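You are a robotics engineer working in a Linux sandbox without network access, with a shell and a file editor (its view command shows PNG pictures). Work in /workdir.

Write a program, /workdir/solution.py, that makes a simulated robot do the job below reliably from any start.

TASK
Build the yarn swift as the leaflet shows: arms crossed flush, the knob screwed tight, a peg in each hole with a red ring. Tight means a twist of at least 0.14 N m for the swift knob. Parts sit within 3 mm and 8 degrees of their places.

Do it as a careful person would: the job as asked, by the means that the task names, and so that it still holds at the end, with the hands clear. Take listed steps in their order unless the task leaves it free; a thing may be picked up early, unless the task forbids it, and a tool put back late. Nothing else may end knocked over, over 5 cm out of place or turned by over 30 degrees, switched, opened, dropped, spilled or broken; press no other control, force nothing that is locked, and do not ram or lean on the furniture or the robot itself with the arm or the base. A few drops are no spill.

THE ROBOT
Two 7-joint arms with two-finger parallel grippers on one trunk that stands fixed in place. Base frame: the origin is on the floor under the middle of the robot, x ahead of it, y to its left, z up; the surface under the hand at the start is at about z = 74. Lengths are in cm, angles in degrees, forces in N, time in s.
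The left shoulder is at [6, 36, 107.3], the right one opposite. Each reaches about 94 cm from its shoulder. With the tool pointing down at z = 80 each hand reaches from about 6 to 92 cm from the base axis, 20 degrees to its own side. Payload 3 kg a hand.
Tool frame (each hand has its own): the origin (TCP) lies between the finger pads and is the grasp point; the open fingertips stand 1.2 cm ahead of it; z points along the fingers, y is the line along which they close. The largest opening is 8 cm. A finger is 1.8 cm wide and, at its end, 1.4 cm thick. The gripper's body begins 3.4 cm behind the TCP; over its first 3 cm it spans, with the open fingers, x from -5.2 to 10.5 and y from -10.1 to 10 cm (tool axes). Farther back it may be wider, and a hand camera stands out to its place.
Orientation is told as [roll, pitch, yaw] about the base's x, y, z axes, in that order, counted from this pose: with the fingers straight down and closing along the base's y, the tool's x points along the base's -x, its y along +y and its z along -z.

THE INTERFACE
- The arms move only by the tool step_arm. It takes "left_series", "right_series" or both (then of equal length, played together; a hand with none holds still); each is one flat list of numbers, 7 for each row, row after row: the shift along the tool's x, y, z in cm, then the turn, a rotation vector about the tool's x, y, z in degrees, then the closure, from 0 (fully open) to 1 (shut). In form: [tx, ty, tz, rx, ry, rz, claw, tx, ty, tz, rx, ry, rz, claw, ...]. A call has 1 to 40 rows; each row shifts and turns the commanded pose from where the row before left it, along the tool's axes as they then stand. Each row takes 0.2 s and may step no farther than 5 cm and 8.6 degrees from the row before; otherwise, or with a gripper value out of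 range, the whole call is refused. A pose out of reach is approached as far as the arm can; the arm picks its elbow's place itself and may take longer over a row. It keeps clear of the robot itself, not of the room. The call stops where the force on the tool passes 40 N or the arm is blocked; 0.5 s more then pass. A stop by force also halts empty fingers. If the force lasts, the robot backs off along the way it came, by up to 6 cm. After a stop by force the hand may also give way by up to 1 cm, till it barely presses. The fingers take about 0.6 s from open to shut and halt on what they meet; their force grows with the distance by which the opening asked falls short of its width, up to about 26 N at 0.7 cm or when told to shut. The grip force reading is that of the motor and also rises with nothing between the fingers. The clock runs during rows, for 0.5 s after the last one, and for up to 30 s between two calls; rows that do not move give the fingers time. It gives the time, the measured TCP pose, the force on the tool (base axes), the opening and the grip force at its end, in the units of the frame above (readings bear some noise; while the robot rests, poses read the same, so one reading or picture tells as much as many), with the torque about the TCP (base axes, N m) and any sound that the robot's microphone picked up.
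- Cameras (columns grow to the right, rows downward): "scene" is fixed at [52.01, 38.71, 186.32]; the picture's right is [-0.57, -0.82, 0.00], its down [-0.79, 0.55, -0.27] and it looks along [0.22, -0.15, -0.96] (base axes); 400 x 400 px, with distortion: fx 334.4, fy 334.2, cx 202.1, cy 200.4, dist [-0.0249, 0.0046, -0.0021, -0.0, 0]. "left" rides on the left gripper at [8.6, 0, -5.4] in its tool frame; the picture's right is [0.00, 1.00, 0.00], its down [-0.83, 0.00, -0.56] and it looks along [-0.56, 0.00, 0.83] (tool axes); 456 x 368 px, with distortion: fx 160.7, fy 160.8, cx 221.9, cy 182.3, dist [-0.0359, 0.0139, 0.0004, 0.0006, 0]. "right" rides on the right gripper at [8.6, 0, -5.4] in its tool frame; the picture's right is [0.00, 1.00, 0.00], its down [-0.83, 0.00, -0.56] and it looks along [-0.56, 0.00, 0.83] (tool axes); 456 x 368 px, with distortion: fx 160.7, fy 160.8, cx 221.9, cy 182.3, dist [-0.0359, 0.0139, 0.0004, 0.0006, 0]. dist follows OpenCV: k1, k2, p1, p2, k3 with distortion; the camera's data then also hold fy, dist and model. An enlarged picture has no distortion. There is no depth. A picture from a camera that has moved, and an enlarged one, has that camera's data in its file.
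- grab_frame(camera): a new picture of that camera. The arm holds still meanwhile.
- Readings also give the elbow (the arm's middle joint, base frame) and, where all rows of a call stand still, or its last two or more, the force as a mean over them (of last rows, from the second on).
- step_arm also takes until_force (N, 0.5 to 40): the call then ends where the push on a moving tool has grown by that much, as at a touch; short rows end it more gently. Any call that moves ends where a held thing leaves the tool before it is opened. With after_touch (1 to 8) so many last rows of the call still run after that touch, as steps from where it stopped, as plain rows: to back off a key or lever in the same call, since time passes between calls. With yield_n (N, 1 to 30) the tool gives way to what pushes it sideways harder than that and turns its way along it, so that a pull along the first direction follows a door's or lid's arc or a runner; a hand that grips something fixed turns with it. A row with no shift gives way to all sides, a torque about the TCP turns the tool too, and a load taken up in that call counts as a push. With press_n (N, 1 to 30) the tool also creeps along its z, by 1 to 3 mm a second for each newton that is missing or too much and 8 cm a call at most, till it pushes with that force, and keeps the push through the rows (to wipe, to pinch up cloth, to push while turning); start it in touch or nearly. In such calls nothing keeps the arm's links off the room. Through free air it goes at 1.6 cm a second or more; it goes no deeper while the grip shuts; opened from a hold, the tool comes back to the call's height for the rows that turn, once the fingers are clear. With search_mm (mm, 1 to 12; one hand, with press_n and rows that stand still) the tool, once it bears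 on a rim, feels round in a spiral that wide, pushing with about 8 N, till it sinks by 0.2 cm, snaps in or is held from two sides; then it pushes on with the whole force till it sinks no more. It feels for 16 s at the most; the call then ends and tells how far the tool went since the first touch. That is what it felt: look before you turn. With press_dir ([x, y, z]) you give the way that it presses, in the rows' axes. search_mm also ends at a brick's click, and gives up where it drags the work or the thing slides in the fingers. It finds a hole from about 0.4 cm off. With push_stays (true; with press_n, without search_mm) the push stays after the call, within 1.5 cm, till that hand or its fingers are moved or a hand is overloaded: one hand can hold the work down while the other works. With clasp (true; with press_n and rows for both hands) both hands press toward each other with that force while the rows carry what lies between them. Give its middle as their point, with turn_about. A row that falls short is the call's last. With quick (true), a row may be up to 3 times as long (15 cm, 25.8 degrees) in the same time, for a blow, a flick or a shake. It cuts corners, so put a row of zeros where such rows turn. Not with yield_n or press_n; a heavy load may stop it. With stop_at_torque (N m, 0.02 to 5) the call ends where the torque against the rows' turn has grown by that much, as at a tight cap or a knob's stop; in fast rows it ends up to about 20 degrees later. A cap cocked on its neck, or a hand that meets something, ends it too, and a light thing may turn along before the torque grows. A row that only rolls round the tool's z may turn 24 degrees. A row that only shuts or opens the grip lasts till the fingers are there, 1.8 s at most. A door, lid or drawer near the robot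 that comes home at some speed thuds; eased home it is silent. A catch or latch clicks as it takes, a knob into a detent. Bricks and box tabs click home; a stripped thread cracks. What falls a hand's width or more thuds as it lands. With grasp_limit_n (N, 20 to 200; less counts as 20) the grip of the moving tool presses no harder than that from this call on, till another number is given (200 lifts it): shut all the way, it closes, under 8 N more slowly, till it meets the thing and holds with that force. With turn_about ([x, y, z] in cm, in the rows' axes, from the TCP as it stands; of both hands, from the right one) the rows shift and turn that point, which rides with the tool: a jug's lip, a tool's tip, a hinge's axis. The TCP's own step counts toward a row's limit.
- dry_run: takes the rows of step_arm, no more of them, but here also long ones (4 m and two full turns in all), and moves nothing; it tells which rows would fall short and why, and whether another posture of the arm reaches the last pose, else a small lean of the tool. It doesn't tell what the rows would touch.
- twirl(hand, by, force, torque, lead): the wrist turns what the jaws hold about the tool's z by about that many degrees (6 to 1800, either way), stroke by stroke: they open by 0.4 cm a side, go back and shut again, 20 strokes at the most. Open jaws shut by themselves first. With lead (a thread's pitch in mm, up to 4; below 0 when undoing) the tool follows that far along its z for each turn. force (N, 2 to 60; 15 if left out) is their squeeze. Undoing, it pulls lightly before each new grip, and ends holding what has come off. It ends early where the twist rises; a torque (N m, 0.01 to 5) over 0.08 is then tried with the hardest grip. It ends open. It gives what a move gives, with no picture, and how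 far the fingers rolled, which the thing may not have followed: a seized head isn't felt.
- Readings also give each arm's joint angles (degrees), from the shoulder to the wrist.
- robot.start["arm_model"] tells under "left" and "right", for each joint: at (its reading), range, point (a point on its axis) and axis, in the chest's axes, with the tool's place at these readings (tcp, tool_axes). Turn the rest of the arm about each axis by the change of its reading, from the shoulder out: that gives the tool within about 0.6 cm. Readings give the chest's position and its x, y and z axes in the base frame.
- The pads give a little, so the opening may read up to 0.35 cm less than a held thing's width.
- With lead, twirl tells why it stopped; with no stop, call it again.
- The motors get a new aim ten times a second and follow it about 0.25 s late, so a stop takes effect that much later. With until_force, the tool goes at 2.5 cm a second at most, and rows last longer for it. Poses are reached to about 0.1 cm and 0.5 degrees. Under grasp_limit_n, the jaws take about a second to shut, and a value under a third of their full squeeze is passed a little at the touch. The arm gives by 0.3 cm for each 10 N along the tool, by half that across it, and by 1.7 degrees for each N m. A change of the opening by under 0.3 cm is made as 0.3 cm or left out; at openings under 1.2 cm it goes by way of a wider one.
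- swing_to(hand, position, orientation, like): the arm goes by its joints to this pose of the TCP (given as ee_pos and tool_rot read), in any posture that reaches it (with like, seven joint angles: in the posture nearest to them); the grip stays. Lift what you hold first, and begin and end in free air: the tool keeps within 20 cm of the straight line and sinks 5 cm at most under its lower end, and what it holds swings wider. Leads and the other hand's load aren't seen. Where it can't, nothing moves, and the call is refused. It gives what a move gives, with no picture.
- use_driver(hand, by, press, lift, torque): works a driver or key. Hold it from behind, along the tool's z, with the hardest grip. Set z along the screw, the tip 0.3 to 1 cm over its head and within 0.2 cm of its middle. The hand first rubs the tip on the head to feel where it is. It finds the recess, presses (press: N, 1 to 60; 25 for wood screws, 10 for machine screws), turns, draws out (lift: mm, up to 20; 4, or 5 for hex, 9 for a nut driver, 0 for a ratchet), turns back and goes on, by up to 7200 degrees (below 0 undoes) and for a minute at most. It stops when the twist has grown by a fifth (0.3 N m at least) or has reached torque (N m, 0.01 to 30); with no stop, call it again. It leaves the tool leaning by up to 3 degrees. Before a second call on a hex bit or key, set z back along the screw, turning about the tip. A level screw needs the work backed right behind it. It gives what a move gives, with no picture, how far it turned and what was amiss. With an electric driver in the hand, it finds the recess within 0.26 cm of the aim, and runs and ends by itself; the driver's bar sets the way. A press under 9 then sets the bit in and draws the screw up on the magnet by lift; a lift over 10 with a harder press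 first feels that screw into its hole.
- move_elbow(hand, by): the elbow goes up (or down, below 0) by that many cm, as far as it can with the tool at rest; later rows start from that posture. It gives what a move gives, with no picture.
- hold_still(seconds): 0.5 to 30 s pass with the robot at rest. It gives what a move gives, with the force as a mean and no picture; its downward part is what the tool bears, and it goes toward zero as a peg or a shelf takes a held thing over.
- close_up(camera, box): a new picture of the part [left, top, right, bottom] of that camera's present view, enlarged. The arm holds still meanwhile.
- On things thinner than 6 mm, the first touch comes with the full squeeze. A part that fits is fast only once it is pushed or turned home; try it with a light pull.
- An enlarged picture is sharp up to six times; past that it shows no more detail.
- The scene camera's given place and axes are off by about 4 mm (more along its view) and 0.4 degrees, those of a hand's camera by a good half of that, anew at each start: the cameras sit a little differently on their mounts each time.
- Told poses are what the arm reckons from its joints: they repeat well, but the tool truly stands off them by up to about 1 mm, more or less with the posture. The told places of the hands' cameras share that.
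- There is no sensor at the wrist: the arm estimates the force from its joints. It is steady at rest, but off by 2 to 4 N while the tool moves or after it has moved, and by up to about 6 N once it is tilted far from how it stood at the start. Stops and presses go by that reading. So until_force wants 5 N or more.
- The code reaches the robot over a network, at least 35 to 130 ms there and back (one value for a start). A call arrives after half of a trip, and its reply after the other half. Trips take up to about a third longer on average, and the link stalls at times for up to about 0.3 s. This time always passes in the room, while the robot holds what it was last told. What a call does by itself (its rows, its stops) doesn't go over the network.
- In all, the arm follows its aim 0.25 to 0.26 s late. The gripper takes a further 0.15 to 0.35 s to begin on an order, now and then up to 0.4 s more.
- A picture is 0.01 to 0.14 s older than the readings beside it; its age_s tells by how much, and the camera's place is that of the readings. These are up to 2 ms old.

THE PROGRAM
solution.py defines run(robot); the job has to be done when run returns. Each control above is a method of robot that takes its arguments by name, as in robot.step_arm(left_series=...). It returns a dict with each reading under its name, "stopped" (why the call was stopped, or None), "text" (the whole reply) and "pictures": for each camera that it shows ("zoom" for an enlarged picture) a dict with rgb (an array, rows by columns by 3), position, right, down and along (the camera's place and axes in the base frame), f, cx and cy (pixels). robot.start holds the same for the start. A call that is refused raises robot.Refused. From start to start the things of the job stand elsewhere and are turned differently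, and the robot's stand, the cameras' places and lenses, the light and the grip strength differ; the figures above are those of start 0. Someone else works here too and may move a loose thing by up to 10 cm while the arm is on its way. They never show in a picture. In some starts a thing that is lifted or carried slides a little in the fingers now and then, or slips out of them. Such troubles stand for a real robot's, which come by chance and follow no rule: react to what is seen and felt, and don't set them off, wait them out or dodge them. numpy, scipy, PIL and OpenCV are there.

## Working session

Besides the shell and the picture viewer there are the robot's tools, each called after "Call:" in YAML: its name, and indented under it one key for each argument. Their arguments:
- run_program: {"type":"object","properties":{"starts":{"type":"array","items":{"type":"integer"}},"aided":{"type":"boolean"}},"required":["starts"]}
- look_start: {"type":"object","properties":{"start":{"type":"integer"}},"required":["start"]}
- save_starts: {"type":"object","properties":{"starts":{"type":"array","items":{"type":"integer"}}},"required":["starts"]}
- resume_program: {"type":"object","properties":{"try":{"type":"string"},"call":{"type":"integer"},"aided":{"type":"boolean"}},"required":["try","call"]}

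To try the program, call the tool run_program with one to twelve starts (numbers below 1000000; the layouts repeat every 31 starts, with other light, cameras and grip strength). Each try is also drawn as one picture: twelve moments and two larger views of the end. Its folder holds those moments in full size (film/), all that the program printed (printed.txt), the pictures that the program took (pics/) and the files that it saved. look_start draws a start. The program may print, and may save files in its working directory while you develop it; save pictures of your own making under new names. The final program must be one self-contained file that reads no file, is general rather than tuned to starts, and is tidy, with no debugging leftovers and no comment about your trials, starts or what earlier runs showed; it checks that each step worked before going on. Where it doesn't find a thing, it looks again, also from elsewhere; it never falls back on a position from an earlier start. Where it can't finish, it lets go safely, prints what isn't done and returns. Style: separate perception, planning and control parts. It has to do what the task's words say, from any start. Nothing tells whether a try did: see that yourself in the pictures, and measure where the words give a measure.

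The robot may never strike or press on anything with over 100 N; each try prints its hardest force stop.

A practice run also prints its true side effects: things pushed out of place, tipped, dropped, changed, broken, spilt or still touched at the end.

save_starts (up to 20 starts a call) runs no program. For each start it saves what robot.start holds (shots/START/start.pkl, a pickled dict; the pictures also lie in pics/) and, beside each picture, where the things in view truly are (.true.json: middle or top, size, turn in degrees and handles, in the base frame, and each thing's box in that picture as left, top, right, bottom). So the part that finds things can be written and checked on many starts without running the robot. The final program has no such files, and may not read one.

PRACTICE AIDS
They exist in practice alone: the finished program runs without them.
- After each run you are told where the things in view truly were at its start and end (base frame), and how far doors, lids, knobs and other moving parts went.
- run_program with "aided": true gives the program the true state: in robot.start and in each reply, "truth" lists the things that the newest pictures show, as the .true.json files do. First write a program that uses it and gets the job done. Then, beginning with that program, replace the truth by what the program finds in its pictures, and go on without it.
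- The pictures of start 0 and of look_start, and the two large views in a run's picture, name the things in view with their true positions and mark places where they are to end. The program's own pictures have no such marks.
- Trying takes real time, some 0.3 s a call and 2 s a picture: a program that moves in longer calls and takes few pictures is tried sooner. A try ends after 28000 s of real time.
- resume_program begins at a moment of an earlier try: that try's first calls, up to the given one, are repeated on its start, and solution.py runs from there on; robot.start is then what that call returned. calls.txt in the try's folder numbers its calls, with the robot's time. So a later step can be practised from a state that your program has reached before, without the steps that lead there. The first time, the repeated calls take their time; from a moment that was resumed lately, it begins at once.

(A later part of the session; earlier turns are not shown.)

```bash
cd /workdir && sed -n 330,440p src/20_plan.py
```

```text
        """What it costs to go straight down to this pose; infinite if it can't be done."""
        spare = min(spare_reach(hand, tool), spare_reach(hand, shifted(tool, LOOK_HEIGHT * UP)))
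        if spare < 0.5 or abs(wrist_turn(hand, tool)) > WRIST_SPAN or lowest(tool, HAND_BODY) < 0.7:
            return np.inf
        room = clearance([shifted(tool, rise * UP) for rise in (0, 1.5, 3, LOOK_HEIGHT)], hand_boxes(opening), spheres)
        return np.inf if room < 0.25 else 3 * max(1.2 - room, 0) + 1.5 * max(2.0 - spare, 0)

    def pick(self, name, hands=HANDS, then=lambda hand, grip: 0.0, tilts=None, limit=np.inf, extra=()):
        """The best grasp on a part, counting what `then` says it costs to go on with it."""
        pose, options = self.world.poses[name], []
        for hand in hands:
            toward, distance = bearing(hand, pose[:3, 3]), gap(pose[:3, 3], SHOULDERS[hand])
            grips = tipped_grips(name, pose, toward) if is_tipped(name, pose) else upright_grips(name, pose, toward, tilts)
            options += [(cost + distance / 40, hand, turned, grip) for cost, turned, grip in grips if distance < 100]
        spheres = np.vstack([self.obstacles(name, pose[:3, 3]), *extra])
        best, onward = None, {}
        for cost, hand, turned, grip in sorted(options, key=lambda option: option[0]):
            key = (hand, grip.round(2).tobytes())
            if cost > limit:
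                break
            for narrower, opening in enumerate(hold_of(name).openings):
                total = cost + 0.7 * narrower
                if total + onward.get(key, 0.0) < limit:
                    total += self.strain(hand, turned @ grip, opening, spheres)
                    if total < limit and key not in onward:
                        onward[key] = then(hand, grip)
                    if total + onward.get(key, 0.0) < limit:
                        limit = total + onward[key]
                        best = Grasp(hand, turned, grip, opening, limit)
        return best

    def place(self, name, hand, grip, position, yaws=None, liked=None, lean=0.0):
        """The best pose for a held part that is to rest at a position, as (cost, pose)."""
        toward = bearing(hand, position)
        yaws = toward + np.arange(-180, 180, 15) if yaws is None else yaws
        liked = toward if liked is None else liked
        spheres, best = self.obstacles(name, position), (np.inf, None)
        for yaw in sorted(yaws, key=lambda y: abs(wrapped(y - liked))):
            cost, pose = abs(wrapped(yaw - liked)) / 90, resting(name, position, yaw, lean)
            if cost > best[0]:
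                break
            cost += self.strain(hand, pose @ grip, hold_of(name).openings[-1], spheres)
            if cost < best[0]:
                best = (cost, pose)
        return best

    # ---- the spindle, the holes and the rack ----

    def seat(self, name, hand, grip):
        """The best pose for a held part in its seat on the spindle, as (cost, pose)."""
        position = self.world.axis + SEAT[name] * UP
        if name == "upper arm":
            return self.place(name, hand, grip, position, yaw_of(self.world.poses["lower arm"]) + np.array([90, 270]))
        if name == "lower arm":
            yaws = bearing(hand, position) + np.arange(-180, 180, 15)
            return self.place(name, hand, grip, position, [yaw for yaw in yaws if self.leaves_room(yaw)] or yaws,
                              wrist_yaw(hand, position, 0))
        if name == "knob":
            return self.place(name, hand, grip, position, liked=wrist_yaw(hand, position, 120))
        return self.place(name, hand, grip, position)

    def leaves_room(self, yaw):
        """Whether the upper arm can still be lifted when the lower one is mounted at this yaw."""
        if "upper arm" not in self.world.poses:
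            return True
        upper = self.world.poses["upper arm"]
        local = np.abs(carry(inverse(upper), placed_balls("lower arm", level(self.world.axis, yaw))[:, :3]))
        return not any(((local[:, 0] < x) & (local[:, 1] < y)).any() for x, y in ((20.5, 4.7), (13.5, 5.5), (7, 13)))

    def pick_for_seat(self, name, hands=HANDS, extra=()):
        if not self.can_lift(name):
            return None
        return self.pick(name, hands, lambda hand, grip: self.seat(name, hand, grip)[0],
                         (0,) if name == "knob" else None, extra=extra)

    def can_lift(self, name):
        """Whether nothing is over a part; one that is on the spindle slides up it."""
        pose = self.world.poses[name]
        spheres = self.world.spheres([name, "foot", "ring"])
        spheres = spheres[spheres[:, 2] > middle_of(name, pose)[2] + 1.2]
        return name in PEGS and not is_tipped(name, pose) or spacing(placed_balls(name, pose), spheres) > 0

    def best_hole(self, name, hand, grip):
        """The empty hole that suits a held peg best, as (cost, hole, pose).

        The fingers close along the arm: that way the camera judges the peg's place
        best, and what it misjudges the other way the cross makes up by turning.
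        """
        world, options = self.world, []
        for hole, askew in itertools.product(world.empty_holes(), (0, -20, 20)):
            yaws = yaw_of(world.poses[hole.arm]) + askew + np.array([90, 270])
            cost, pose = self.place(name, hand, grip, hole.position, yaws)
            cost += abs(askew) / 10 + 0.6 * max(9 - world.edge_distance(hole.position), 0)
            options.append((cost + gap(hole.position, world.poses["rack"][:3, 3]) / 20, hole, pose))
        return min(options, key=lambda option: option[0])

    def pick_for_hole(self, name, hands=HANDS):
        return self.pick(name, hands, lambda hand, grip: self.best_hole(name, hand, grip)[0])

    def rack_place(self, name, hand, grip):
        """The best pose in the rack for a held peg, as (cost, pose)."""
        return min([(np.inf, None)] + [self.place(name, hand, grip, position) for position in self.world.rack_holes()],
                   key=lambda option: option[0])

    def pick_for_rack(self, name, hands=HANDS):
        if not self.can_lift(name):
            return None
        return self.pick(name, hands, lambda hand, grip: self.rack_place(name, hand, grip)[0])

    # ---- the building site ----
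```

```bash
cd /workdir && sed -n 1,330p src/40_job.py
```

```text
# =============================================================================
# Control: the job, step by step
# =============================================================================

PARKING = {"left": tool_pose((45, 48, 105), 0), "right": tool_pose((45, -48, 105), 0)}
SURVEY_STOPS = (("left", 54), ("right", -2), ("right", -28), ("left", 26))
SURVEY_ROUNDS = ((62, 103, 0, 8), (56, 98, 35, 20), (66, 101, -35, 0))  # x, z, yaw, tilt
# The wrist's turn, and where the tool stands from the thing that it shows to its camera: ahead, left, up.
CALIBRATION_STOPS = ((110, -3, 7, 20), (55, 3, -7, 24), (0, -2, 0, 15), (-55, -3, -7, 20), (-110, 3, 7, 24),
                     (-40, 2, 0, 15))
# Where a peg is tried, from where a hole of the rack seems to be: along and across the camera's view.
PECKS = ((0, 0), (0.2, 0), (-0.2, 0), (0, 0.18), (0, -0.18), (0.4, 0), (-0.4, 0),
         (0.25, 0.18), (-0.25, -0.18), (0.25, -0.18), (-0.25, 0.18))
PITCH, STROKE = 0.15, 284
TIGHT, TIGHTENING_PUSH = 0.18, 6
PATIENCE = 14


class Job:
    """Builds the swift; after any setback it looks round again and takes up the step that is due."""

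    def __init__(self, robot):
        self.robot = robot
        self.hands = {name: Hand(robot, name) for name in HANDS}
        self.world = World()
        self.planner = Planner(self.world)
        self.observer = Observer(self.world)
        self.tight = False
        self.in_doubt = True

    def run(self):
        record, stalls, done = 0, 0, False
        while not done and stalls < PATIENCE:
            done = self.attempt(self.advance)
            progress = len(self.world.mounted) + self.tight
            record, stalls = max(record, progress), 0 if progress > record else stalls + 1
        for hand in self.hands.values():
            for action in (self.put_back, self.let_go, self.park):
                self.attempt(functools.partial(action, hand))
        undone = [f"the {name} isn't mounted" for name in SEAT if name not in self.world.mounted]
        undone += ["the knob isn't tight"] * (not self.tight)
        undone += [f"{name} isn't in a red hole" for name in PEGS if name not in self.world.mounted]
        print("Not done: " + "; ".join(undone) if undone else "The swift is built.")

    def attempt(self, action):
        try:
            return action()
        except (Setback, self.robot.Refused) as setback:
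            print("setback:", setback)
            if isinstance(setback, Slip):
                self.world.lost[setback.name] = setback.pose
            self.in_doubt = True
            return False

    def advance(self):
        """Does the step that is due; True once the swift is seen to be complete."""
        world = self.world
        if self.in_doubt:
            for hand in self.hands.values():
                self.put_back(hand)
            self.look_around()
            self.in_doubt = False
        if "foot" not in world.poses or "rack" not in world.poses:
            raise Setback("the foot and the rack have to be found first")
        to_spot = (Planner.pick_for_spot, self.set_aside)
        tipped = [name for name, pose in world.poses.items() if is_tipped(name, pose)]
        due = [name for name in SEAT if name not in world.mounted]
        if tipped:
            self.handle(tipped[0], [(Planner.pick_for_rack, self.rack_peg)] * (tipped[0] in PEGS) + [to_spot])
        elif "lower arm" in due and self.make_room():
            pass
        elif due:
            self.handle(due[0], [(Planner.pick_for_seat, self.thread_on), to_spot])
        elif not self.tight:
            self.screw_down()
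        elif world.empty_holes():
            pegs = sorted(world.loose(PEGS), key=lambda name: cost_of(self.planner.pick(name)))
            self.handle((pegs + world.missing())[0], [(Planner.pick_for_hole, self.plant)])
        else:
            self.inspect()
            return self.tight and not world.empty_holes()
        return False

    def handle(self, name, ways):
        """Deals with a part in the first of the ways that is open, or else makes way to it.

        Each way is a pair: the planner's method that finds a grasp, and what is then done with the load.
        """
        if name not in self.world.poses:
            raise Setback(f"the {name} hasn't been found")
        for purpose, deliver in ways:
            slide = self.planner.spin_for(name, purpose)
            if slide:
                return self.slide(slide)
            if purpose(self.planner, name):
                return deliver(self.fetch(name, purpose))
        slide = self.planner.slide_for(name, Planner.pick_plainly if deliver == self.set_aside else purpose)
        return self.slide(slide) if slide else self.rake_out(name)

    def make_room(self):
        """Deals with one thing that isn't well placed for building; False if all are."""
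        world, planner = self.world, self.planner
        site = world.axis if world.mounted else planner.site()
        small = world.loose(("ring", "knob"))
        if site is None:
            awkward = sorted(world.loose(ARMS), key=lambda name: gap(world.poses[name][:3, 3], world.axis))
        elif gap(site, world.axis) > 1:
            awkward = [name for name in small if gap(world.poses[name][:3, 3], site) < 11.5] + ["foot"]
        else:
            awkward = [name for name in small if not planner.mountable(name)]
        if awkward[:1] == ["foot"]:
            self.handle("foot", [(Planner.pick_for_site, lambda hand: self.set_down(hand, site))])
        elif awkward:
            self.handle(awkward[0], [(Planner.pick_for_spot, self.set_aside)])
        return bool(awkward)

    # ---- getting about ----

    def travel(self, hand, goal):
        load = hand.load and (hand.load, hand.held)
        route = self.planner.route(hand.name, hand.pose, goal, hand.width, load)
        if route is None:
            raise Setback(f"the {hand.name} hand has no clear way")
        for pose in route:
            if not hand.is_at(pose, 0.3, 1):
                hand.glide(pose)

    def park(self, hand):
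        if not hand.is_at(PARKING[hand.name], 2, 10):
            self.travel(hand, PARKING[hand.name])

    def ready(self, name):
        """The hand of this name, with the other one out of its way and its camera calibrated."""
        hand = self.hands[name]
        for other in self.hands.values():
            if other is not hand:
                self.park(other)
        if not hand.calibrated and ("foot" in self.world.poses or "rack" in self.world.poses):
            self.calibrate(hand)
        return hand

    # ---- looking ----

    def look(self, hand):
        wide = hand.look()
        self.observer.watch(wide)
        return wide

    def survey_rounds(self):
        """Sets of views: first round the places where things were lost, then of the whole table."""
        for name, pose in list(self.world.lost.items()):
            if name in self.world.lost and name != "foot":
                position = np.r_[middle_of(name, pose)[:2], TABLE]
                yield [wide for _, wide in self.views_of(position, 21, 3)]
        for x, z, yaw, tilt in SURVEY_ROUNDS:
            views = []
            for hand in self.hands.values() if self.world.poses else ():
                self.park(hand)
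            for name, y in SURVEY_STOPS:
                self.travel(self.hands[name], tool_pose((x, y, z), yaw, tilt))
                views.append(self.hands[name].look())
            yield views

    def look_around(self):
        """Surveys the table, again from elsewhere while anything is missing."""
        world, inspected = self.world, False
        for views in filter(None, self.survey_rounds()):
            survey = self.observer.start_survey(views)
            if "lower arm" in world.mounted and "foot" in world.poses and not inspected:
                self.inspect()
                inspected = True
            self.observer.take_stock(survey, self.examine)
            if not world.missing():
                return
        print("not found:", ", ".join(world.missing()))

    def views_of(self, position, height, count):
        """Takes the nearest hand round a position, and yields it with its view at each stop."""
        hand = self.ready(nearest_hand(position))
        for pose in self.planner.viewpoints(hand.name, hand.mount, position, height, count):
            self.travel(hand, pose)
            yield hand, hand.look()

    def examine(self, name, hint):
        """Looks closely at a place where a lost part may be."""
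        size = 17 if name in ARMS else 7.5 if name in PEGS else 3.5
        region, views = carry(hint, corners(box(size, min(size, 3.5), 0, 2.5), 0)), []
        for hand, wide in self.views_of(hint[:3, 3], 16 if name in ARMS else 11, 3):
            views.append(hand.look_closer(wide, region))
        if views:
            self.observer.identify(hand, name, hint, views)

    def calibrate(self, hand):
        """Shows the hand's camera the foot or the rack from several sides."""
        poses = self.world.poses
        name = min((name for name in ("foot", "rack") if name in poses),
                   key=lambda name: gap(poses[name][:3, 3], SHOULDERS[hand.name]))
        centre, spheres, pairs = poses[name][:3, 3], self.world.spheres(), []
        for turned, ahead, left, up in CALIBRATION_STOPS:
            yaw = wrist_yaw(hand.name, centre, turned)
            position = within_reach(hand.name, carry(level(centre, yaw), (ahead, left, up)), 72)
            pose = tool_pose(position, wrist_yaw(hand.name, position, turned))
            while clearance([pose], hand_boxes(8), spheres) < 3:
                pose = shifted(pose, 2 * UP)
            self.travel(hand, pose)
            wide = self.look(hand)
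            pairs.append([wide, hand.look_closer(wide, placed_balls(name, poses[name])[:, :3])])
        self.observer.calibrate(hand, name, pairs)

    def inspect(self, name=None):
        """Looks at the swift, to see how the cross stands, whether the knob is down and where pegs are."""
        world, observer = self.world, self.observer
        hand = self.ready(name or nearest_hand(world.axis))
        toward = bearing(hand.name, world.axis)
        self.travel(hand, tool_pose(within_reach(hand.name, world.axis - 5 * heading(toward) + 28 * UP, 72), toward))
        wide = hand.look()
        observer.read_cross(hand, wide)
        if not self.tight:
            return
        planted = [name for name in PEGS if name in world.mounted]
        for name in planted:
            world.forget(name)
        names = planted + [name for name in PEGS if name not in planted]
        for hole in world.empty_holes():
            observer.read_hole(hand, wide, hole, names)
        for hole in world.empty_holes():
            if any(name in world.lost for name in planted):
                for hand, wide in self.views_of(hole.position, 14, 1):
                    observer.read_hole(hand, wide, hole, names)
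        if any(name in world.lost for name in planted) and not self.in_doubt:
            raise Setback("a peg has left its hole")

    # ---- taking and leaving ----

    def reach_for(self, name, purpose):
        """Brings open fingers round a part, by the grasp that `purpose` plans."""
        def planned(hands):
            grasp = purpose(self.planner, name, hands)
            if grasp is None:
                raise Setback(f"no hand can take the {name}")
            return grasp, shifted(grasp.pose @ grasp.grip, LOOK_HEIGHT * UP)

        hand = self.ready(planned(HANDS)[0].hand)
        grasp, above = planned([hand.name])
        for _ in range(3):
            hand.open(grasp.opening)
            self.travel(hand, above)
            wide = self.look(hand)
            self.observer.pinpoint(hand, wide, name, 1.2)
            if name in ARMS:
                self.observer.read_rings(wide, name)
            grasp, above = planned([hand.name])
            if hand.is_at(above, 2, 20):
                break
        hand.open(grasp.opening)
        self.travel(hand, above)
        hand.settle(above)
        goal, before = grasp.pose @ grasp.grip, middle_of(name, self.world.poses[name])
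        if hand.probe(goal, step=0.5) and hand.pose[2, 3] > goal[2, 3] + 0.25:
            self.world.forget(name)
            raise Setback(f"the fingers met something on the way to the {name}")
        pose = self.observer.pinpoint(hand, hand.look(), name, 0.4)
        hand.settle(shifted(goal, (middle_of(name, pose) - before) * [1, 1, 0]))
        return hand, grasp

    def clasp(self, hand, name):
        hand.close()
        if abs(hand.width - hold_of(name).width + 0.05) > 0.35:
            self.world.forget(name)
            raise Setback(f"the fingers didn't close on the {name}")

    def fetch(self, name, purpose):
        """Picks a part up, and returns the hand that holds it."""
        hand, grasp = self.reach_for(name, purpose)
        self.clasp(hand, name)
        hand.load, hand.origin = name, self.world.take(name)
        offset = carry(inverse(hand.pose), hand.origin[:3, 3]) * [1, 0, 1]
        hand.held = frame(offset, grasp.grip[:3, :3].T)
        hand.follow(glide_path(hand.name, hand.pose, shifted(hand.pose, 2.5 * UP), 0.7, 3))
        return hand

    def release(self, hand, pose):
        """Lets go of the load at the pose where it stands, and rises to look at it."""
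        self.world.move(hand.load, pose)
        return self.withdraw(hand, hand.load)

    @staticmethod
    def withdraw(hand, name):
        hand.open(hold_of(name).openings[-1])
        hand.rise(LOOK_HEIGHT)
        return hand.look()

    def set_down(self, hand, position):
        _, pose = self.planner.place(hand.load, hand.name, hand.grip, position)
        self.lay_at(hand, pose)

    def set_aside(self, hand):
        """Puts the load on a free spot, as nearly upright as the hand can."""
        _, pose = self.planner.spot_finder(hand.load, hand.origin[:3, 3])(hand.name, hand.grip)
        self.lay_at(hand, pose)

    def lay_at(self, hand, pose):
        name = hand.load
        if pose is None:
            raise Setback(f"there is no place for the {name}")
        self.travel(hand, shifted(pose, 3 * UP) @ hand.grip)
        self.observer.measure_load(hand, self.look(hand))
        hand.settle(shifted(pose, 1.0 * UP) @ hand.grip)
        if hand.probe(pose @ hand.grip, step=0.3) and hand.load_pose[2, 3] > pose[2, 3] + 0.7:
            raise Setback(f"something lies under the {name}")
        wide = self.release(hand, pose)
        if lean_of(pose) < 1:
            self.observer.pinpoint(hand, wide, name, 0.6)
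        else:
            self.world.forget(name)
            self.in_doubt = True

    def put_back(self, hand):
        """Frees a hand: a peg goes back in the rack, anything else on the table."""
        name = hand.load
        if name in PEGS and self.planner.rack_place(name, hand.name, hand.grip)[1] is not None:
            self.rack_peg(hand)
        elif name == "foot":
            self.set_down(hand, hand.origin[:3, 3])
        elif name:
            self.set_aside(hand)
        else:
            self.let_go(hand)
```

```bash
cd /workdir && sed -n 330,580p src/40_job.py
```

```text
            self.let_go(hand)

    def let_go(self, hand):
        """Lowers any load till it rests on something, and opens the fingers."""
        if hand.load:
            hand.probe(shifted(hand.pose, -lowest(hand.load_pose, part_of(hand.load).boxes) * UP))
            self.world.lost[hand.load] = hand.load_pose
        if hand.closure == 1:
            hand.open(min(hand.width + 1.5, 8))

    # ---- making way ----

    def slide(self, slide):
        """Takes an arm by its side and slides it, without lifting it."""
        name, world = slide.arm, self.world
        hand, _ = self.reach_for(name, lambda planner, name, hands: planner.pick_for_slide(name, hands, slide))
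        self.clasp(hand, name)
        start = hand.pose
        hand.follow([motion @ start for motion in slide_path(world.poses[name], slide.shift, slide.angle, 1.2)],
                    until_force=14)
        world.slide(name, flattened(hand.pose) @ inverse(flattened(start)))
        self.observer.pinpoint(hand, self.withdraw(hand, name), name, 0.8)

    def rake_out(self, name):
        """Pushes a small part that no hand can take, with a peg, to where one can."""
        world, planner = self.world, self.planner
        exits = planner.exits(name) if name not in ARMS + ("foot",) else []
        purpose = functools.partial(Planner.pick_for_rake, name=name, exits=exits)
        pegs = [peg for peg in PEGS if peg in world.poses and peg != name and not is_tipped(peg, world.poses[peg])]
        costs = {peg: cost_of(purpose(planner, peg, HANDS)) + 5 * (peg in world.mounted) for peg in pegs if exits}
        if min(costs.values(), default=np.inf) == np.inf:
            raise Setback(f"no hand can get at the {name}")
        hand = self.fetch(min(costs, key=costs.get), purpose)
        for _ in range(8):
            later = planner.supposing(hand.load, hand.origin)
            if later.pick_plainly(name) or not self.push(hand, name, later.exits(name)):
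                break
        self.put_back(hand)

    def push(self, hand, name, exits):
        """Gives a part one short push with the held peg; False if there is no way to."""
        push = self.planner.push(name, exits, hand.load, hand.name, hand.grip)
        if push.start is None:
            return False
        before = middle_of(name, self.world.poses[name])
        self.travel(hand, shifted(push.start, 4 * UP) @ hand.grip)
        wide = self.look(hand)
        self.observer.measure_load(hand, wide)
        pose = self.observer.pinpoint(hand, wide, name, 1.2)
        start = shifted(push.start, (middle_of(name, pose) - before) * [1, 1, 0])
        hand.settle(shifted(start, 3 * UP) @ hand.grip)
        if not hand.probe(start @ hand.grip):
            hand.probe(shifted(start, push.shift) @ hand.grip, step=0.3)
            self.world.move(name, shifted(pose, 0.85 * push.shift))
            hand.glide(shifted(hand.pose, -0.1 * push.shift))
        hand.rise(4)
        self.observer.pinpoint(hand, hand.look(), name, 2.0)
        return True

    # ---- the spindle ----

    def thread_on(self, hand):
        """Lowers the held part over the spindle into its seat."""
        name, world = hand.load, self.world
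        _, seat = self.planner.seat(name, hand.name, hand.grip)
        if seat is None:
            raise Setback(f"the {name} can't be brought to the spindle")
        yaw, tip = yaw_of(seat), (SPINDLE_TOP - SEAT[name]) * UP
        for attempt in range(4):
            aside = 5 * heading(yaw + 90) * (name in ARMS)
            if (aside @ heading(bearing(hand.name, world.axis))) > 0:
                aside = -aside
            self.travel(hand, shifted(level(world.axis + SEAT[name] * UP, yaw), tip + 2.5 * UP + aside) @ hand.grip)
            wide = self.look(hand)
            self.observer.measure_load(hand, wide)
            self.observer.locate(hand, wide, "foot", (0.8, 0.8, 0.2, 0, 0, 0))
            if name == "upper arm":
                lower = self.observer.locate(hand, wide, "lower arm", (0.2, 0.2, 0.2, 1, 1, 4))
                yaw += wrapped(yaw_of(lower) + 90 - yaw, 180)
            seat = level(world.axis + SEAT[name] * UP, yaw)
            hand.glide(shifted(seat, tip + 1.2 * UP) @ hand.grip)
            hand.settle(shifted(seat, tip + 0.3 * UP) @ hand.grip, hand.held[:3, 3])
            if self.start_thread(hand, seat) if name == "knob" else self.lower_onto(hand, seat, 0.1 * attempt):
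                return
            hand.glide(shifted(seat, tip + 1.5 * UP) @ hand.grip)
        raise Setback(f"the {name} doesn't go on the spindle")

    def lower_onto(self, hand, seat, search):
        """Slides the held part down the spindle and leaves it; False if it doesn't get there."""
        name, world = hand.load, self.world
        entered = shifted(seat, (SPINDLE_TOP - SEAT[name] - 0.6) * UP) @ hand.grip
        if hand.probe(entered, step=0.15):
            hand.wiggle(0.12 + search)
            if hand.pose[2, 3] > entered[2, 3] + 0.2:
                return False
        goal = shifted(seat, 0.05 * UP) @ hand.grip
        for _ in range(4):
            if not hand.probe(goal, step=0.25) or hand.pose[2, 3] < goal[2, 3] + 0.25:
                break
            hand.wiggle(0.12)
        else:
            return False
        pose = self.observer.locate(hand, self.release(hand, seat), name, (0.3, 0.3, 0.6, 2, 2, 3 * (name in ARMS)))
        if not world.seated(name):
            raise Setback(f"the {name} isn't down in its seat")
        world.mount(name, pose)
        return True

    def start_thread(self, hand, seat):
        """Sets the knob on the spindle and gives it its first turn."""
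        top = self.world.axis[2] + SPINDLE_TOP
        hand.probe(shifted(seat, (top - 0.3 - seat[2, 3]) * UP) @ hand.grip, force=5, step=0.1)
        tool, centre = hand.pose, hand.load_pose[:3, 3]
        angles = np.arange(8, wrist_turn(hand.name, tool) + WRIST_SPAN - 8, 8)
        hand.follow([orbit(centre, -angle) @ tool for angle in angles], press_n=4)
        self.world.mount("knob", level(hand.load_pose[:3, 3]))
        hand.open(hold_of("knob").openings[0])
        return True

    def screw_down(self):
        """Runs the knob down the thread stroke by stroke, and tightens it."""
        world = self.world
        name = min(HANDS, key=lambda name: gap(self.hands[name].pose[:3, 3], world.axis)
                   + 100 * (gap(world.axis, SHOULDERS[name]) > 79))
        hand, site, last, idle, twists = self.ready(name), world.axis, np.inf, [], []
        for _ in range(14):
            idle += self.regrip_knob(hand)
            height = world.poses["knob"][2, 3] - TABLE - SEAT["knob"]
            if gap(hand.pose[:3, 3], site) > 0.4:
                hand.glide(shifted(hand.pose, (site - hand.pose[:3, 3]) * [1, 1, 0]))
            if 0.12 < height < last - 0.04:
                hand.roll(STROKE, PITCH * STROKE / 360)
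            elif self.tighten(hand, np.mean(idle), twists):
                break
            last = height
        else:
            raise Setback("the knob doesn't get tight")
        hand.rise(LOOK_HEIGHT)
        if self.observer.knob_gap(hand, hand.look()) > 0.3:
            raise Setback("the knob is stiff, but not down")
        self.tight = True
        self.inspect(hand.name)

    def regrip_knob(self, hand):
        """Takes the knob with the wrist wound back; returns what the wrist's torque read with no load."""
        world, grip = self.world, shifted(grip_on("knob"), 0.15 * UP)
        yaw = wrist_yaw(hand.name, world.axis, STROKE / 2)
        hand.open(hold_of("knob").openings[0])
        if gap(hand.pose[:3, 3], world.axis) > 1 or hand.pose[2, 3] > world.poses["knob"][2, 3] + 3:
            self.travel(hand, level(world.poses["knob"][:3, 3] + LOOK_HEIGHT * UP, yaw - 120) @ grip)
            knob = self.observer.locate(hand, hand.look(), "knob", (1, 1, 0.6, 0, 0, 0))
            hand.settle(level(knob[:3, 3] + 3 * UP, yaw - 120) @ grip)
            hand.probe(level(knob[:3, 3], yaw - 120) @ grip)
        back, readings = wrist_turn(hand.name, hand.pose) - STROKE / 2, []
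        for _ in range(4):
            hand.roll(back / 4)
            readings.append(hand.twist)
        knob = self.observer.locate(hand, hand.look(), "knob", (0.5, 0.5, 0.4, 0, 0, 0))
        world.move("foot", level((*knob[:2, 3], TABLE)))
        world.move("knob", knob)
        hand.settle(level(knob[:3, 3], yaw) @ grip)
        self.clasp(hand, "knob")
        return readings

    @staticmethod
    def tighten(hand, idle, twists):
        """Gives the knob one slow stroke, pushing so that the foot grips the table; True once it is tight.

        A single reading of the torque is too rough, so the twist counts as a mean over many steps.
        """
        def tight():
            return len(twists) >= 16 and np.mean(twists[-16:]) - idle > TIGHT

        push = dict(press_n=TIGHTENING_PUSH, push_stays=True)
        hand.send([np.zeros(6)] * 4, **push)
        for _ in range(STROKE // 8):
            if not tight():
                hand.roll(8, rate=4, **push)
                twists.append(hand.twist)
        hand.glide(shifted(hand.pose, 0.15 * UP))
        hand.open(hold_of("knob").openings[0])
        return tight()

    # ---- the pegs ----

    def plant(self, hand):
        """Stands the held peg in a hole with a red ring.

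        The cross tips under the least push, so the peg only goes deep once it is seen to have entered.
        """
        name, world = hand.load, self.world
        _, hole, seat = self.planner.best_hole(name, hand.name, hand.grip)
        if seat is None:
            raise Setback("no empty hole is in reach")
        focus = [np.add(box(1.7, 1.7, 0.5, ARM_HEIGHT), (hole.offset, 0, 0))]
        self.travel(hand, shifted(seat, (TENON + 3) * UP) @ hand.grip)
        for attempt in range(5):
            for hover in (0.6, 0.15):
                wide = self.look(hand)
                self.observer.measure_load(hand, wide)
                arm = self.observer.locate(hand, wide, hole.arm, (0.5, 0.5, 0.2, 1, 1, 3), focus)
                seat = frame(world.hole(hole.arm, hole.offset).position, seat[:3, :3])
                hand.settle(shifted(seat, (TENON + hover) * UP) @ hand.grip, hand.held[:3, 3])
            hand.weave(0.65, (0.1 + 0.03 * attempt) * arm[:3, 0], 3)
            if self.observer.depth_in_hole(hand, hole, focus) > 0.35:
                hand.probe(shifted(seat, 0.05 * UP) @ hand.grip, step=0.15)
                return world.mount(name, self.leave_peg(hand, seat))
            hand.probe(shifted(seat, (TENON + 1) * UP) @ hand.grip, step=0.08)
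        raise Setback("the peg doesn't go into its hole")

    def rack_peg(self, hand):
        """Stands the held peg in the rack, feeling for the hole where it misses it."""
        name, world = hand.load, self.world
        _, seat = self.planner.rack_place(name, hand.name, hand.grip)
        if seat is None:
            raise Setback("the peg can't be brought to the rack")
        hole = carry(inverse(world.poses["rack"]), seat[:3, 3])
        for pose in self.planner.viewpoints(hand.name, hand.mount, world.poses["rack"][:3, 3], 22, 1):
            self.travel(hand, pose)
            self.observer.locate(hand, hand.look(), "rack", (0.7, 0.7, 0.1, 0, 0, 1))
        seat = frame(carry(world.poses["rack"], hole), seat[:3, :3])
        self.travel(hand, shifted(seat, (TENON + 2.5) * UP) @ hand.grip)
        self.observer.measure_load(hand, hand.look())
        for ahead, aside in PECKS:
            aim = seat @ frame((ahead, aside, 0))
            hand.settle(shifted(aim, (TENON + 0.4) * UP) @ hand.grip, hand.held[:3, 3])
            if not hand.probe(shifted(aim, 0.6 * UP) @ hand.grip, force=6, step=0.15):
                hand.probe(shifted(aim, 0.05 * UP) @ hand.grip, step=0.2)
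                return self.leave_peg(hand, seat)
            hand.rise(0.8)
        raise Setback("the peg doesn't go into the rack")

    def leave_peg(self, hand, seat):
        """Lets go of a peg in a hole, and returns how it is seen to stand."""
        name = hand.load
        pose = self.observer.locate(hand, self.release(hand, seat), name, (0.5, 0.5, 0.8, 3, 3, 0), SHAFT)
        if pose[2, 3] > seat[2, 3] + 0.3:
            raise Setback("the peg isn't down in its hole")
        return pose


def run(robot):
    Job(robot).run()
```

```bash
cd /workdir && cat src/14_observer.py src/12_parts.py
```

```text
# =============================================================================
# Perception: keeping the world up to date
# =============================================================================

# The regions of a part, in its own frame, of which enlarged pictures are taken.
FOCUS = {"foot": [box(2.4, 2.4, 3.0, SPINDLE_TOP)], "ring": [box(1.5, 1.5, 0, 1)], "knob": [box(1.7, 1.7, 0, 2.6)],
         "lower arm": [box(2.8, 1.7, 0, 2)], "upper arm": [box(2.8, 1.7, 0, 2)], "rack": [box(10, 2.2, 0, 2)],
         "peg": [box(0.9, 0.9, 0, 3.2), box(0.9, 0.9, 7.5, PEG_LENGTH)]}
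SHAFT = [box(0.9, 0.9, TENON, PEG_LENGTH)]
LEAST_SUPPORT = 0.66


def corners(region, margin):
    low, high = np.array(region, float)
    return np.array(list(itertools.product(*zip(low - margin, high + margin))))


def stances(name, hint):
    """The poses in which a part may have come to rest at a hinted place."""
    position = hint[:3, 3]
    if name in PEGS:
        return [resting(name, position, yaw_of(hint) + way, 90) for way in (0, 180)]
    if name in ARMS or position[2] > TABLE + HUB_TOP - 0.5:
        return [hint]
    leans = (62, 90, 165) if name == "knob" else (35, 90)
    return [hint] + [resting(name, position, yaw, lean) for lean in leans for yaw in range(0, 360, 45)]


class Observer:
    """Measures where the things are in the pictures of the hands' cameras."""

    def __init__(self, world):
        self.world = world

    # ---- single parts ----

    def screened(self, hand, name, views):
        """The views with everything that may hide a part in them."""
        screens = self.world.screens([name])
        if hand.load not in (None, name):
            screens.append((hand.load_pose, part_of(hand.load).boxes))
        return [view.behind(screens) for view in views]

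    def match(self, hand, wide, name, pose, spread, focus=None):
        """Fits a part's outline in the wide view and in enlarged pictures."""
        shape = part_of(name).shape
        pivot = hand.grip if name == hand.load else upright_pivot(name, pose)
        if max(spread[:3]) > 0.9:
            pose = fit_outline(self.screened(hand, name, [wide]), shape, pose, spread, pivot).pose
            spread = 0.5 * np.array(spread)
        views = [wide] + [hand.look_closer(wide, carry(pose, corners(region, max(spread[:3]))))
                          for region in focus or FOCUS[kind_of(name)]]
        return fit_outline(self.screened(hand, name, views), shape, pose, spread, pivot)

    def locate(self, hand, wide, name, spread, focus=None):
        """Measures a part that is near where it was last seen."""
        match = self.match(hand, wide, name, self.world.poses[name], spread, focus)
        if match.support < LEAST_SUPPORT:
            self.world.forget(name)
            raise Setback(f"the {name} isn't where it was last seen")
        self.world.move(name, match.pose)
        return match.pose

    def pinpoint(self, hand, wide, name, reach):
        """Measures a part, however it lies, that may be off by `reach` cm."""
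        pose = self.world.poses[name]
        if lean_of(pose) > 4:
            return self.locate(hand, wide, name, (reach, reach, 0.2, 2, 2, (2.5 if name in ARMS else 12) * reach))
        return self.locate(hand, wide, name, (reach, reach, 0.15, 0, 0, 2.5 * reach * (name in ARMS)))

    def measure_load(self, hand, wide):
        """Measures how the part sits in the fingers, searching more widely if it has slid."""
        matches = []
        for spread in ((0.3, 0.12, 0.3, 1, 2.5, 1), (0.9, 0.15, 0.9, 1, 6, 1), (1.6, 0.2, 1.6, 2, 20, 2)):
            matches.append(self.match(hand, wide, hand.load, hand.load_pose, spread))
            if matches[-1].support > 0.84:
                break
        best = max(matches, key=lambda match: match.support)
        if best.support < LEAST_SUPPORT:
            raise Setback(f"the {hand.load} can't be made out in the fingers")
        hand.held = inverse(wide.tool) @ best.pose

    def identify(self, hand, name, hint, views):
        """Tells from close views of a hinted place whether a dropped part is there, and notes how it lies."""
        shape, views = part_of(name).shape, self.screened(hand, name, views)
        swing = 10 if name in ARMS + PEGS else 20

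        def fitted(pose, share):
            spread = share * np.array([1.5 + (name in ARMS + PEGS), 1.5, 1.2, swing, swing, swing])
            return fit_outline(views, shape, pose, spread, upright_pivot(name, pose))

        matches = sorted((fitted(pose, 1.0) for pose in stances(name, hint)), key=lambda match: -match.support)
        best = max((fitted(match.pose, 0.4) for match in matches[:4]), key=lambda match: match.support)
        if best.support < LEAST_SUPPORT:
            return False
        pose, world = best.pose, self.world
        flat = lean_of(pose) < (2.5 if name in ARMS else 10)
        world.move(name, level(pose[:3, 3], yaw_of(pose)) if flat else pose)
        if flat and name in SEAT and world.seated(name):
            world.mount(name, world.poses[name])
        return True

    def depth_in_hole(self, hand, hole, focus):
        """How far the tip of the held peg is under the arm's top; an arm that it pushes on tips away."""
        match = self.match(hand, hand.look(), hole.arm, self.world.poses[hole.arm], (0.3, 0.3, 0.3, 1, 4, 2), focus)
        x, y, z = carry(inverse(match.pose), hand.load_pose[:3, 3])
        return ARM_HEIGHT - z if match.support > LEAST_SUPPORT and np.hypot(x - hole.offset, y) < 0.6 else 0.0

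    def read_rings(self, wide, name):
        """Notes how red the rings round an arm's inner, middle and outer holes are."""
        pose, logs = self.world.poses[name], np.log(wide.rgb + 6)
        redness = logs[..., 0] - logs[..., 1:].max(-1)
        scores = []
        for radius in HOLE_RADII:
            points = carry(pose, np.vstack([circle(0.84, (x, 0, ARM_HEIGHT), 0.2)[0] for x in (-radius, radius)]))
            points = points[wide.sees(points)]
            scores.append(np.median(wide.sample(redness, wide.project(points))) if len(points) > 8 else -np.inf)
        if np.isfinite(scores).all():
            self.world.redness[name] += scores

    def calibrate(self, hand, name, pairs):
        """Finds the camera's true place on the hand from pairs of views of one thing."""
        pose, tools, sightings = self.world.poses[name], [], []
        for pair in pairs:
            views, shape = self.screened(hand, name, pair), part_of(name).shape
            match = fit_outline(views, shape, pose, (1.0, 1.0, 0.6, 0.6, 0.6, name == "rack"))
            match = fit_outline(views, shape, match.pose, (0.3, 0.3, 0.3, 0.3, 0.3, 0.5 * (name == "rack")))
            if match.support > LEAST_SUPPORT:
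                tools.append(pair[0].tool)
                sightings.append(carry(inverse(pair[0].camera), match.pose[:3, 3]))
        if len(tools) < len(pairs) - 1:
            self.world.forget(name)
            raise Setback(f"the {name} isn't where it was last seen")
        mount, position, miss = fit_mount(tools, sightings, hand.mount, TABLE)
        if miss > 0.5:
            raise Setback(f"the views of the {name} don't agree")
        hand.mount, hand.calibrated = mount, True
        self.world.move(name, level(position, yaw_of(pose)))

    # ---- the table as a whole ----

    def vanished(self, view):
        """The things in whose place this view shows the bare table."""
        bare = (Survey.tint(view)[..., 0] < 0.06).astype(np.uint8)
        depth = cv2.distanceTransform(cv2.medianBlur(bare, 3), cv2.DIST_L2, 3)
        names = []
        for name, pose in self.world.poses.items():
            centres = placed_balls(name, pose)[:, :3]
            distances = np.linalg.norm(centres - view.eye, axis=-1)
            misses = view.sample(depth, view.project(centres)) * distances / view.focal[0]
            if name not in self.world.mounted and (view.sees(centres) & (distances < 50) & (misses > 1)).mean() > 0.1:
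                names.append(name)
        return names

    def watch(self, wide):
        """Raises a setback if something has left its place."""
        names = self.vanished(wide)
        for name in names:
            self.world.forget(name)
        if names:
            raise Setback("moved: " + ", ".join(names))

    def start_survey(self, views):
        """Maps the table from these views, drops the things that have left their places, and finds the foot."""
        world, survey = self.world, Survey(views)
        if not world.inset.any():
            world.inset = CELL * cv2.distanceTransform(survey.top, cv2.DIST_L2, 5)
            world.backdrop = survey.find_backdrop()
        survey.top = world.inset > 1.2
        for name in itertools.chain(*map(self.vanished, views)):
            world.forget(name)
        if "foot" not in world.poses:
            for hint in survey.hints("foot", ()):
                world.move("foot", survey.refine("foot", hint))
        return survey

    def take_stock(self, survey, examine):
        """Searches for whatever isn't known; `examine` is called to look closely at a thing that was lost."""
        world = self.world
        for name, pose in world.poses.items():
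            survey.explain(name, pose)
        for name in world.missing():
            if name in PEGS and "rack" in world.poses:
                for position in world.rack_holes():
                    if name not in world.poses and survey.peg_stands(level(position)):
                        world.move(name, level(position))
            hints = [] if name in world.poses else world.spindle_hints(name) + survey.hints(name, world.missing())
            for hint in hints:
                if name in PEGS or name in SEAT and name in world.lost:
                    examine(name, hint)
                else:
                    world.move(name, survey.refine(name, hint))
                if name in world.poses:
                    break
            if name in world.poses:
                survey.explain(name, world.poses[name])

    # ---- the swift ----

    def read_cross(self, hand, wide):
        """Finds how the arms on the spindle stand, after they may have turned."""
        world, tint = self.world, Survey.tint(wide)
        arms = [name for name in ARMS if name in world.mounted]
        along = np.r_[np.arange(-17, -8, 0.5), np.arange(8.5, 17.5, 0.5)]
        stations = [(x, y, SEAT["lower arm"] + 1.6) for x in along for y in (-1.2, 0, 1.2)]

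        def tints(yaw, points):
            return wide.sample(tint, wide.project(carry(level(world.axis, yaw), points)))

        def cover(yaw):
            return sum(np.mean(tints(yaw + 90 * k, stations)[:, 0] > 0.14) for k in range(len(arms)))

        def shade(yaw):
            red, _, bright = np.nanmedian(tints(yaw, [(x, 0, 7.0) for x in (-6, -5, -4, 4, 5, 6)]), 0)
            return red - bright

        yaw = max(np.arange(0, 180 / len(arms)), key=cover)
        if len(arms) == 2:
            yaw = min((yaw, yaw + 90), key=shade)
        before = yaw_of(world.poses["lower arm"])
        world.move("lower arm", level(world.axis + SEAT["lower arm"] * UP, before + wrapped(yaw - before, 180)))
        self.locate(hand, wide, "foot", (1.2, 1.2, 0, 0, 0, 0))
        self.locate(hand, wide, arms[-1], (0.3, 0.3, 0.4, 0, 0, 5), [box(9, 1.7, 0, 2)])

    def knob_gap(self, hand, wide):
        """How far the knob stands over its seat."""
        knob = self.locate(hand, wide, "knob", (0.5, 0.5, 0.4, 0, 0, 0))
        return knob[2, 3] - TABLE - SEAT["knob"]

    def read_hole(self, hand, wide, hole, names):
        """Notes a peg that stands in this hole, under the first of the names that is free."""
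        for name in [name for name in names if name not in self.world.poses][:1]:
            match = self.match(hand, wide, name, level(hole.position), (0.4, 0.4, 0.3, 2, 2, 0), SHAFT)
            if match.support > LEAST_SUPPORT:
                self.world.mount(name, match.pose)


# =============================================================================
# Perception: the parts of the kit, each with its origin in the middle of its underside
# =============================================================================

TABLE = 74.0
BASE_RADIUS, BASE_TOP, HUB_TOP, SPINDLE_TOP = 7.95, 2.0, 4.0, 8.4
ARM_LENGTH, ARM_WIDTH, ARM_HEIGHT = 35.0, 3.4, 2.0
HOLE_RADII = (8.5, 12.0, 15.5)
PEG_LENGTH, TENON = 10.8, 1.5
RACK_HEIGHT, RACK_HOLES = 2.0, (-7.5, -2.5, 2.5, 7.5)
ARMS = ("lower arm", "upper arm")
PEGS = ("peg 1", "peg 2", "peg 3", "peg 4")
SEAT = {"ring": 4.0, "lower arm": 5.0, "upper arm": 5.0, "knob": 7.2}

Part = namedtuple("Part", "shape boxes balls")


def box(half_x, half_y, bottom, top):
    return [(-half_x, -half_y, bottom), (half_x, half_y, top)]


def balls(xs, ys, zs, radius):
    return np.array([(x, y, z, radius) for x in xs for y in ys for z in zs])


def ball_ring(ring_radius, z, radius):
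    points, _ = circle(ring_radius, (0, 0, z), radius)
    return np.c_[points, np.full(len(points), radius)]


def block(half_x, half_y, top):
    corners = itertools.product((-half_x, half_x), (-half_y, half_y), (0, top))
    edges = [(a, b) for a, b in itertools.combinations(corners, 2) if np.count_nonzero(np.subtract(a, b)) == 1]
    return Blocks([box(half_x, half_y, 0, top)], edges, [])


def swift_arm(notch_up):
    end, side, notch, top = ARM_LENGTH / 2, ARM_WIDTH / 2, 1.75, ARM_HEIGHT
    cut, whole = (top, 0.0) if notch_up else (0.0, top)
    boxes = [[(-end, -side, 0), (-notch, side, top)], [(notch, -side, 0), (end, side, top)],
             box(notch + 0.1, side, *sorted((whole, top / 2)))]
    flank = [(-end, whole), (end, whole), (end, cut), (notch, cut), (notch, top / 2),
             (-notch, top / 2), (-notch, cut), (-end, cut)]
    edges = []
    for (x, z), (x2, z2) in zip(flank, flank[1:] + flank[:1]):
        edges += [((x, y, z), (x2, y, z2)) for y in (-side, side)] + [((x, -side, z), (x, side, z))]
    marks = [(0.445, (0, 0, top / 2 if notch_up else top))]
    for x, radius in itertools.product(HOLE_RADII, (1.04, 0.642, 0.525)):
        marks += [(radius, (way * x, 0, top + 0.02)) for way in (-1, 1)]
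    return Part(Blocks(boxes, edges, marks), np.array(boxes),
                balls(np.linspace(-16.6, 16.6, 29), (-0.75, 0.75), (1.0,), 1.15))


PARTS = {
    "foot": Part(
        Turned([(0, 0), (7.78, 0), (7.95, 0.28), (7.95, 1.61), (7.36, 2.0), (3.4, 2.0), (2.2, 3.0),
                (2.2, HUB_TOP), (0.392, HUB_TOP), (0.392, 7.27), (0.4, 7.28), (0.4, 8.26),
                (0.298, 8.42), (0, 8.42)], creases=(7, 8, 9, 12), spacing=0.2),
        np.array([box(7.4, 3.1, 0, 2), box(3.1, 7.4, 0, 2), box(5.7, 5.7, 0, 2),
                  box(2.0, 2.0, 2, HUB_TOP), box(0.4, 0.4, HUB_TOP, SPINDLE_TOP)]),
        np.vstack([ball_ring(r, 0.8, 1.1) for r in (7.0, 5.3, 3.6)] + [ball_ring(1.3, 3.0, 1.1),
                  balls((0,), (0,), np.arange(4.4, 8.1, 0.6), 0.45)])),
    "ring": Part(
        Turned([(0, 0), (1.5, 0), (1.5, 1.0), (0, 1.0)], creases=(2,), marks=[(0.427, 1.0)], spacing=0.1),
        np.array([box(1.55, 0.9, 0, 1), box(0.9, 1.55, 0, 1), box(1.3, 1.3, 0, 1)]),
        ball_ring(1.0, 0.5, 0.65)),
    "lower arm": swift_arm(notch_up=True),
    "upper arm": swift_arm(notch_up=False),
    "knob": Part(
        Turned([(0, 0), (1.094, 0), (1.094, 0.62), (1.682, 1.12), (1.682, 2.07), (1.5, 2.31), (0, 2.6)],
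               spacing=0.1),
        np.array([box(1.75, 1.0, 1.0, 2.5), box(1.0, 1.75, 1.0, 2.5), box(1.45, 1.45, 1.0, 2.5),
                  box(1.1, 1.1, 0, 1.0)]),
        np.vstack([ball_ring(0.7, 1.55, 1.1), balls((0,), (0,), (0.7,), 1.2)])),
    "peg": Part(
        Turned([(0, 0), (0.35, 0), (0.498, 0.22), (0.498, TENON), (0.795, TENON), (0.795, 2.2),
                (0.648, 3.0), (0.648, 9.2), (0.89, 10.0), (0.6, PEG_LENGTH), (0, PEG_LENGTH)], spacing=0.12),
        np.array([box(0.55, 0.55, 0, TENON), box(0.85, 0.85, TENON, PEG_LENGTH)]),
        balls((0,), (0,), np.linspace(0.7, 9.95, 13), 0.9)),
    "rack": Part(block(10.0, 2.21, RACK_HEIGHT), np.array([box(10.0, 2.21, 0, RACK_HEIGHT)]),
                 balls(np.linspace(-9, 9, 16), (-1.25, 0.0, 1.25), (1.0,), 1.15)),
}


def kind_of(name):
    return "peg" if name in PEGS else name


def part_of(name):
    return PARTS[kind_of(name)]


def placed_balls(name, pose):
    own = part_of(name).balls
    return np.c_[carry(pose, own[:, :3]), own[:, 3]]


def middle_of(name, pose):
    return carry(pose, part_of(name).balls[:, :3].mean(0))


def upright_pivot(name, pose):
    """A frame on a part that stands level at its middle, however the part lies."""
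    return inverse(pose) @ level(middle_of(name, pose), yaw_of(pose))


def resting(name, position, yaw, lean=0.0):
    """The pose of a part that rests on a level surface at `position`; a round one may lean along the yaw."""
    pose = frame(rotation=turn(0.0, lean, yaw))
    depth = (part_of(name).shape.profile @ (np.sin(np.radians(abs(lean))), -pose[2, 2])).max() if lean else 0.0
    return shifted(pose, position - middle_of(name, pose) * [1, 1, 0] + depth * UP)


def hand_screens(opening):
    """The boxes of the fingers and of the gripper's body that hide things from its camera."""
    half = opening / 2
    boxes = [[(-3.0, -10.5, -9.0), (2.3, 10.5, -3.65)]]
    for near, far, wide, back, front in ((-0.1, 1.55, 1.0, -1.0, 1.3), (0.5, 2.2, 1.15, -2.0, -0.6),
                                         (0.6, 3.0, 1.25, -3.7, -1.8)):
        boxes.append([(-wide, half + near, back), (wide, half + far, front)])
        boxes.append([(-wide, -half - far, back), (wide, -half - near, front)])
    return np.array(boxes)
```

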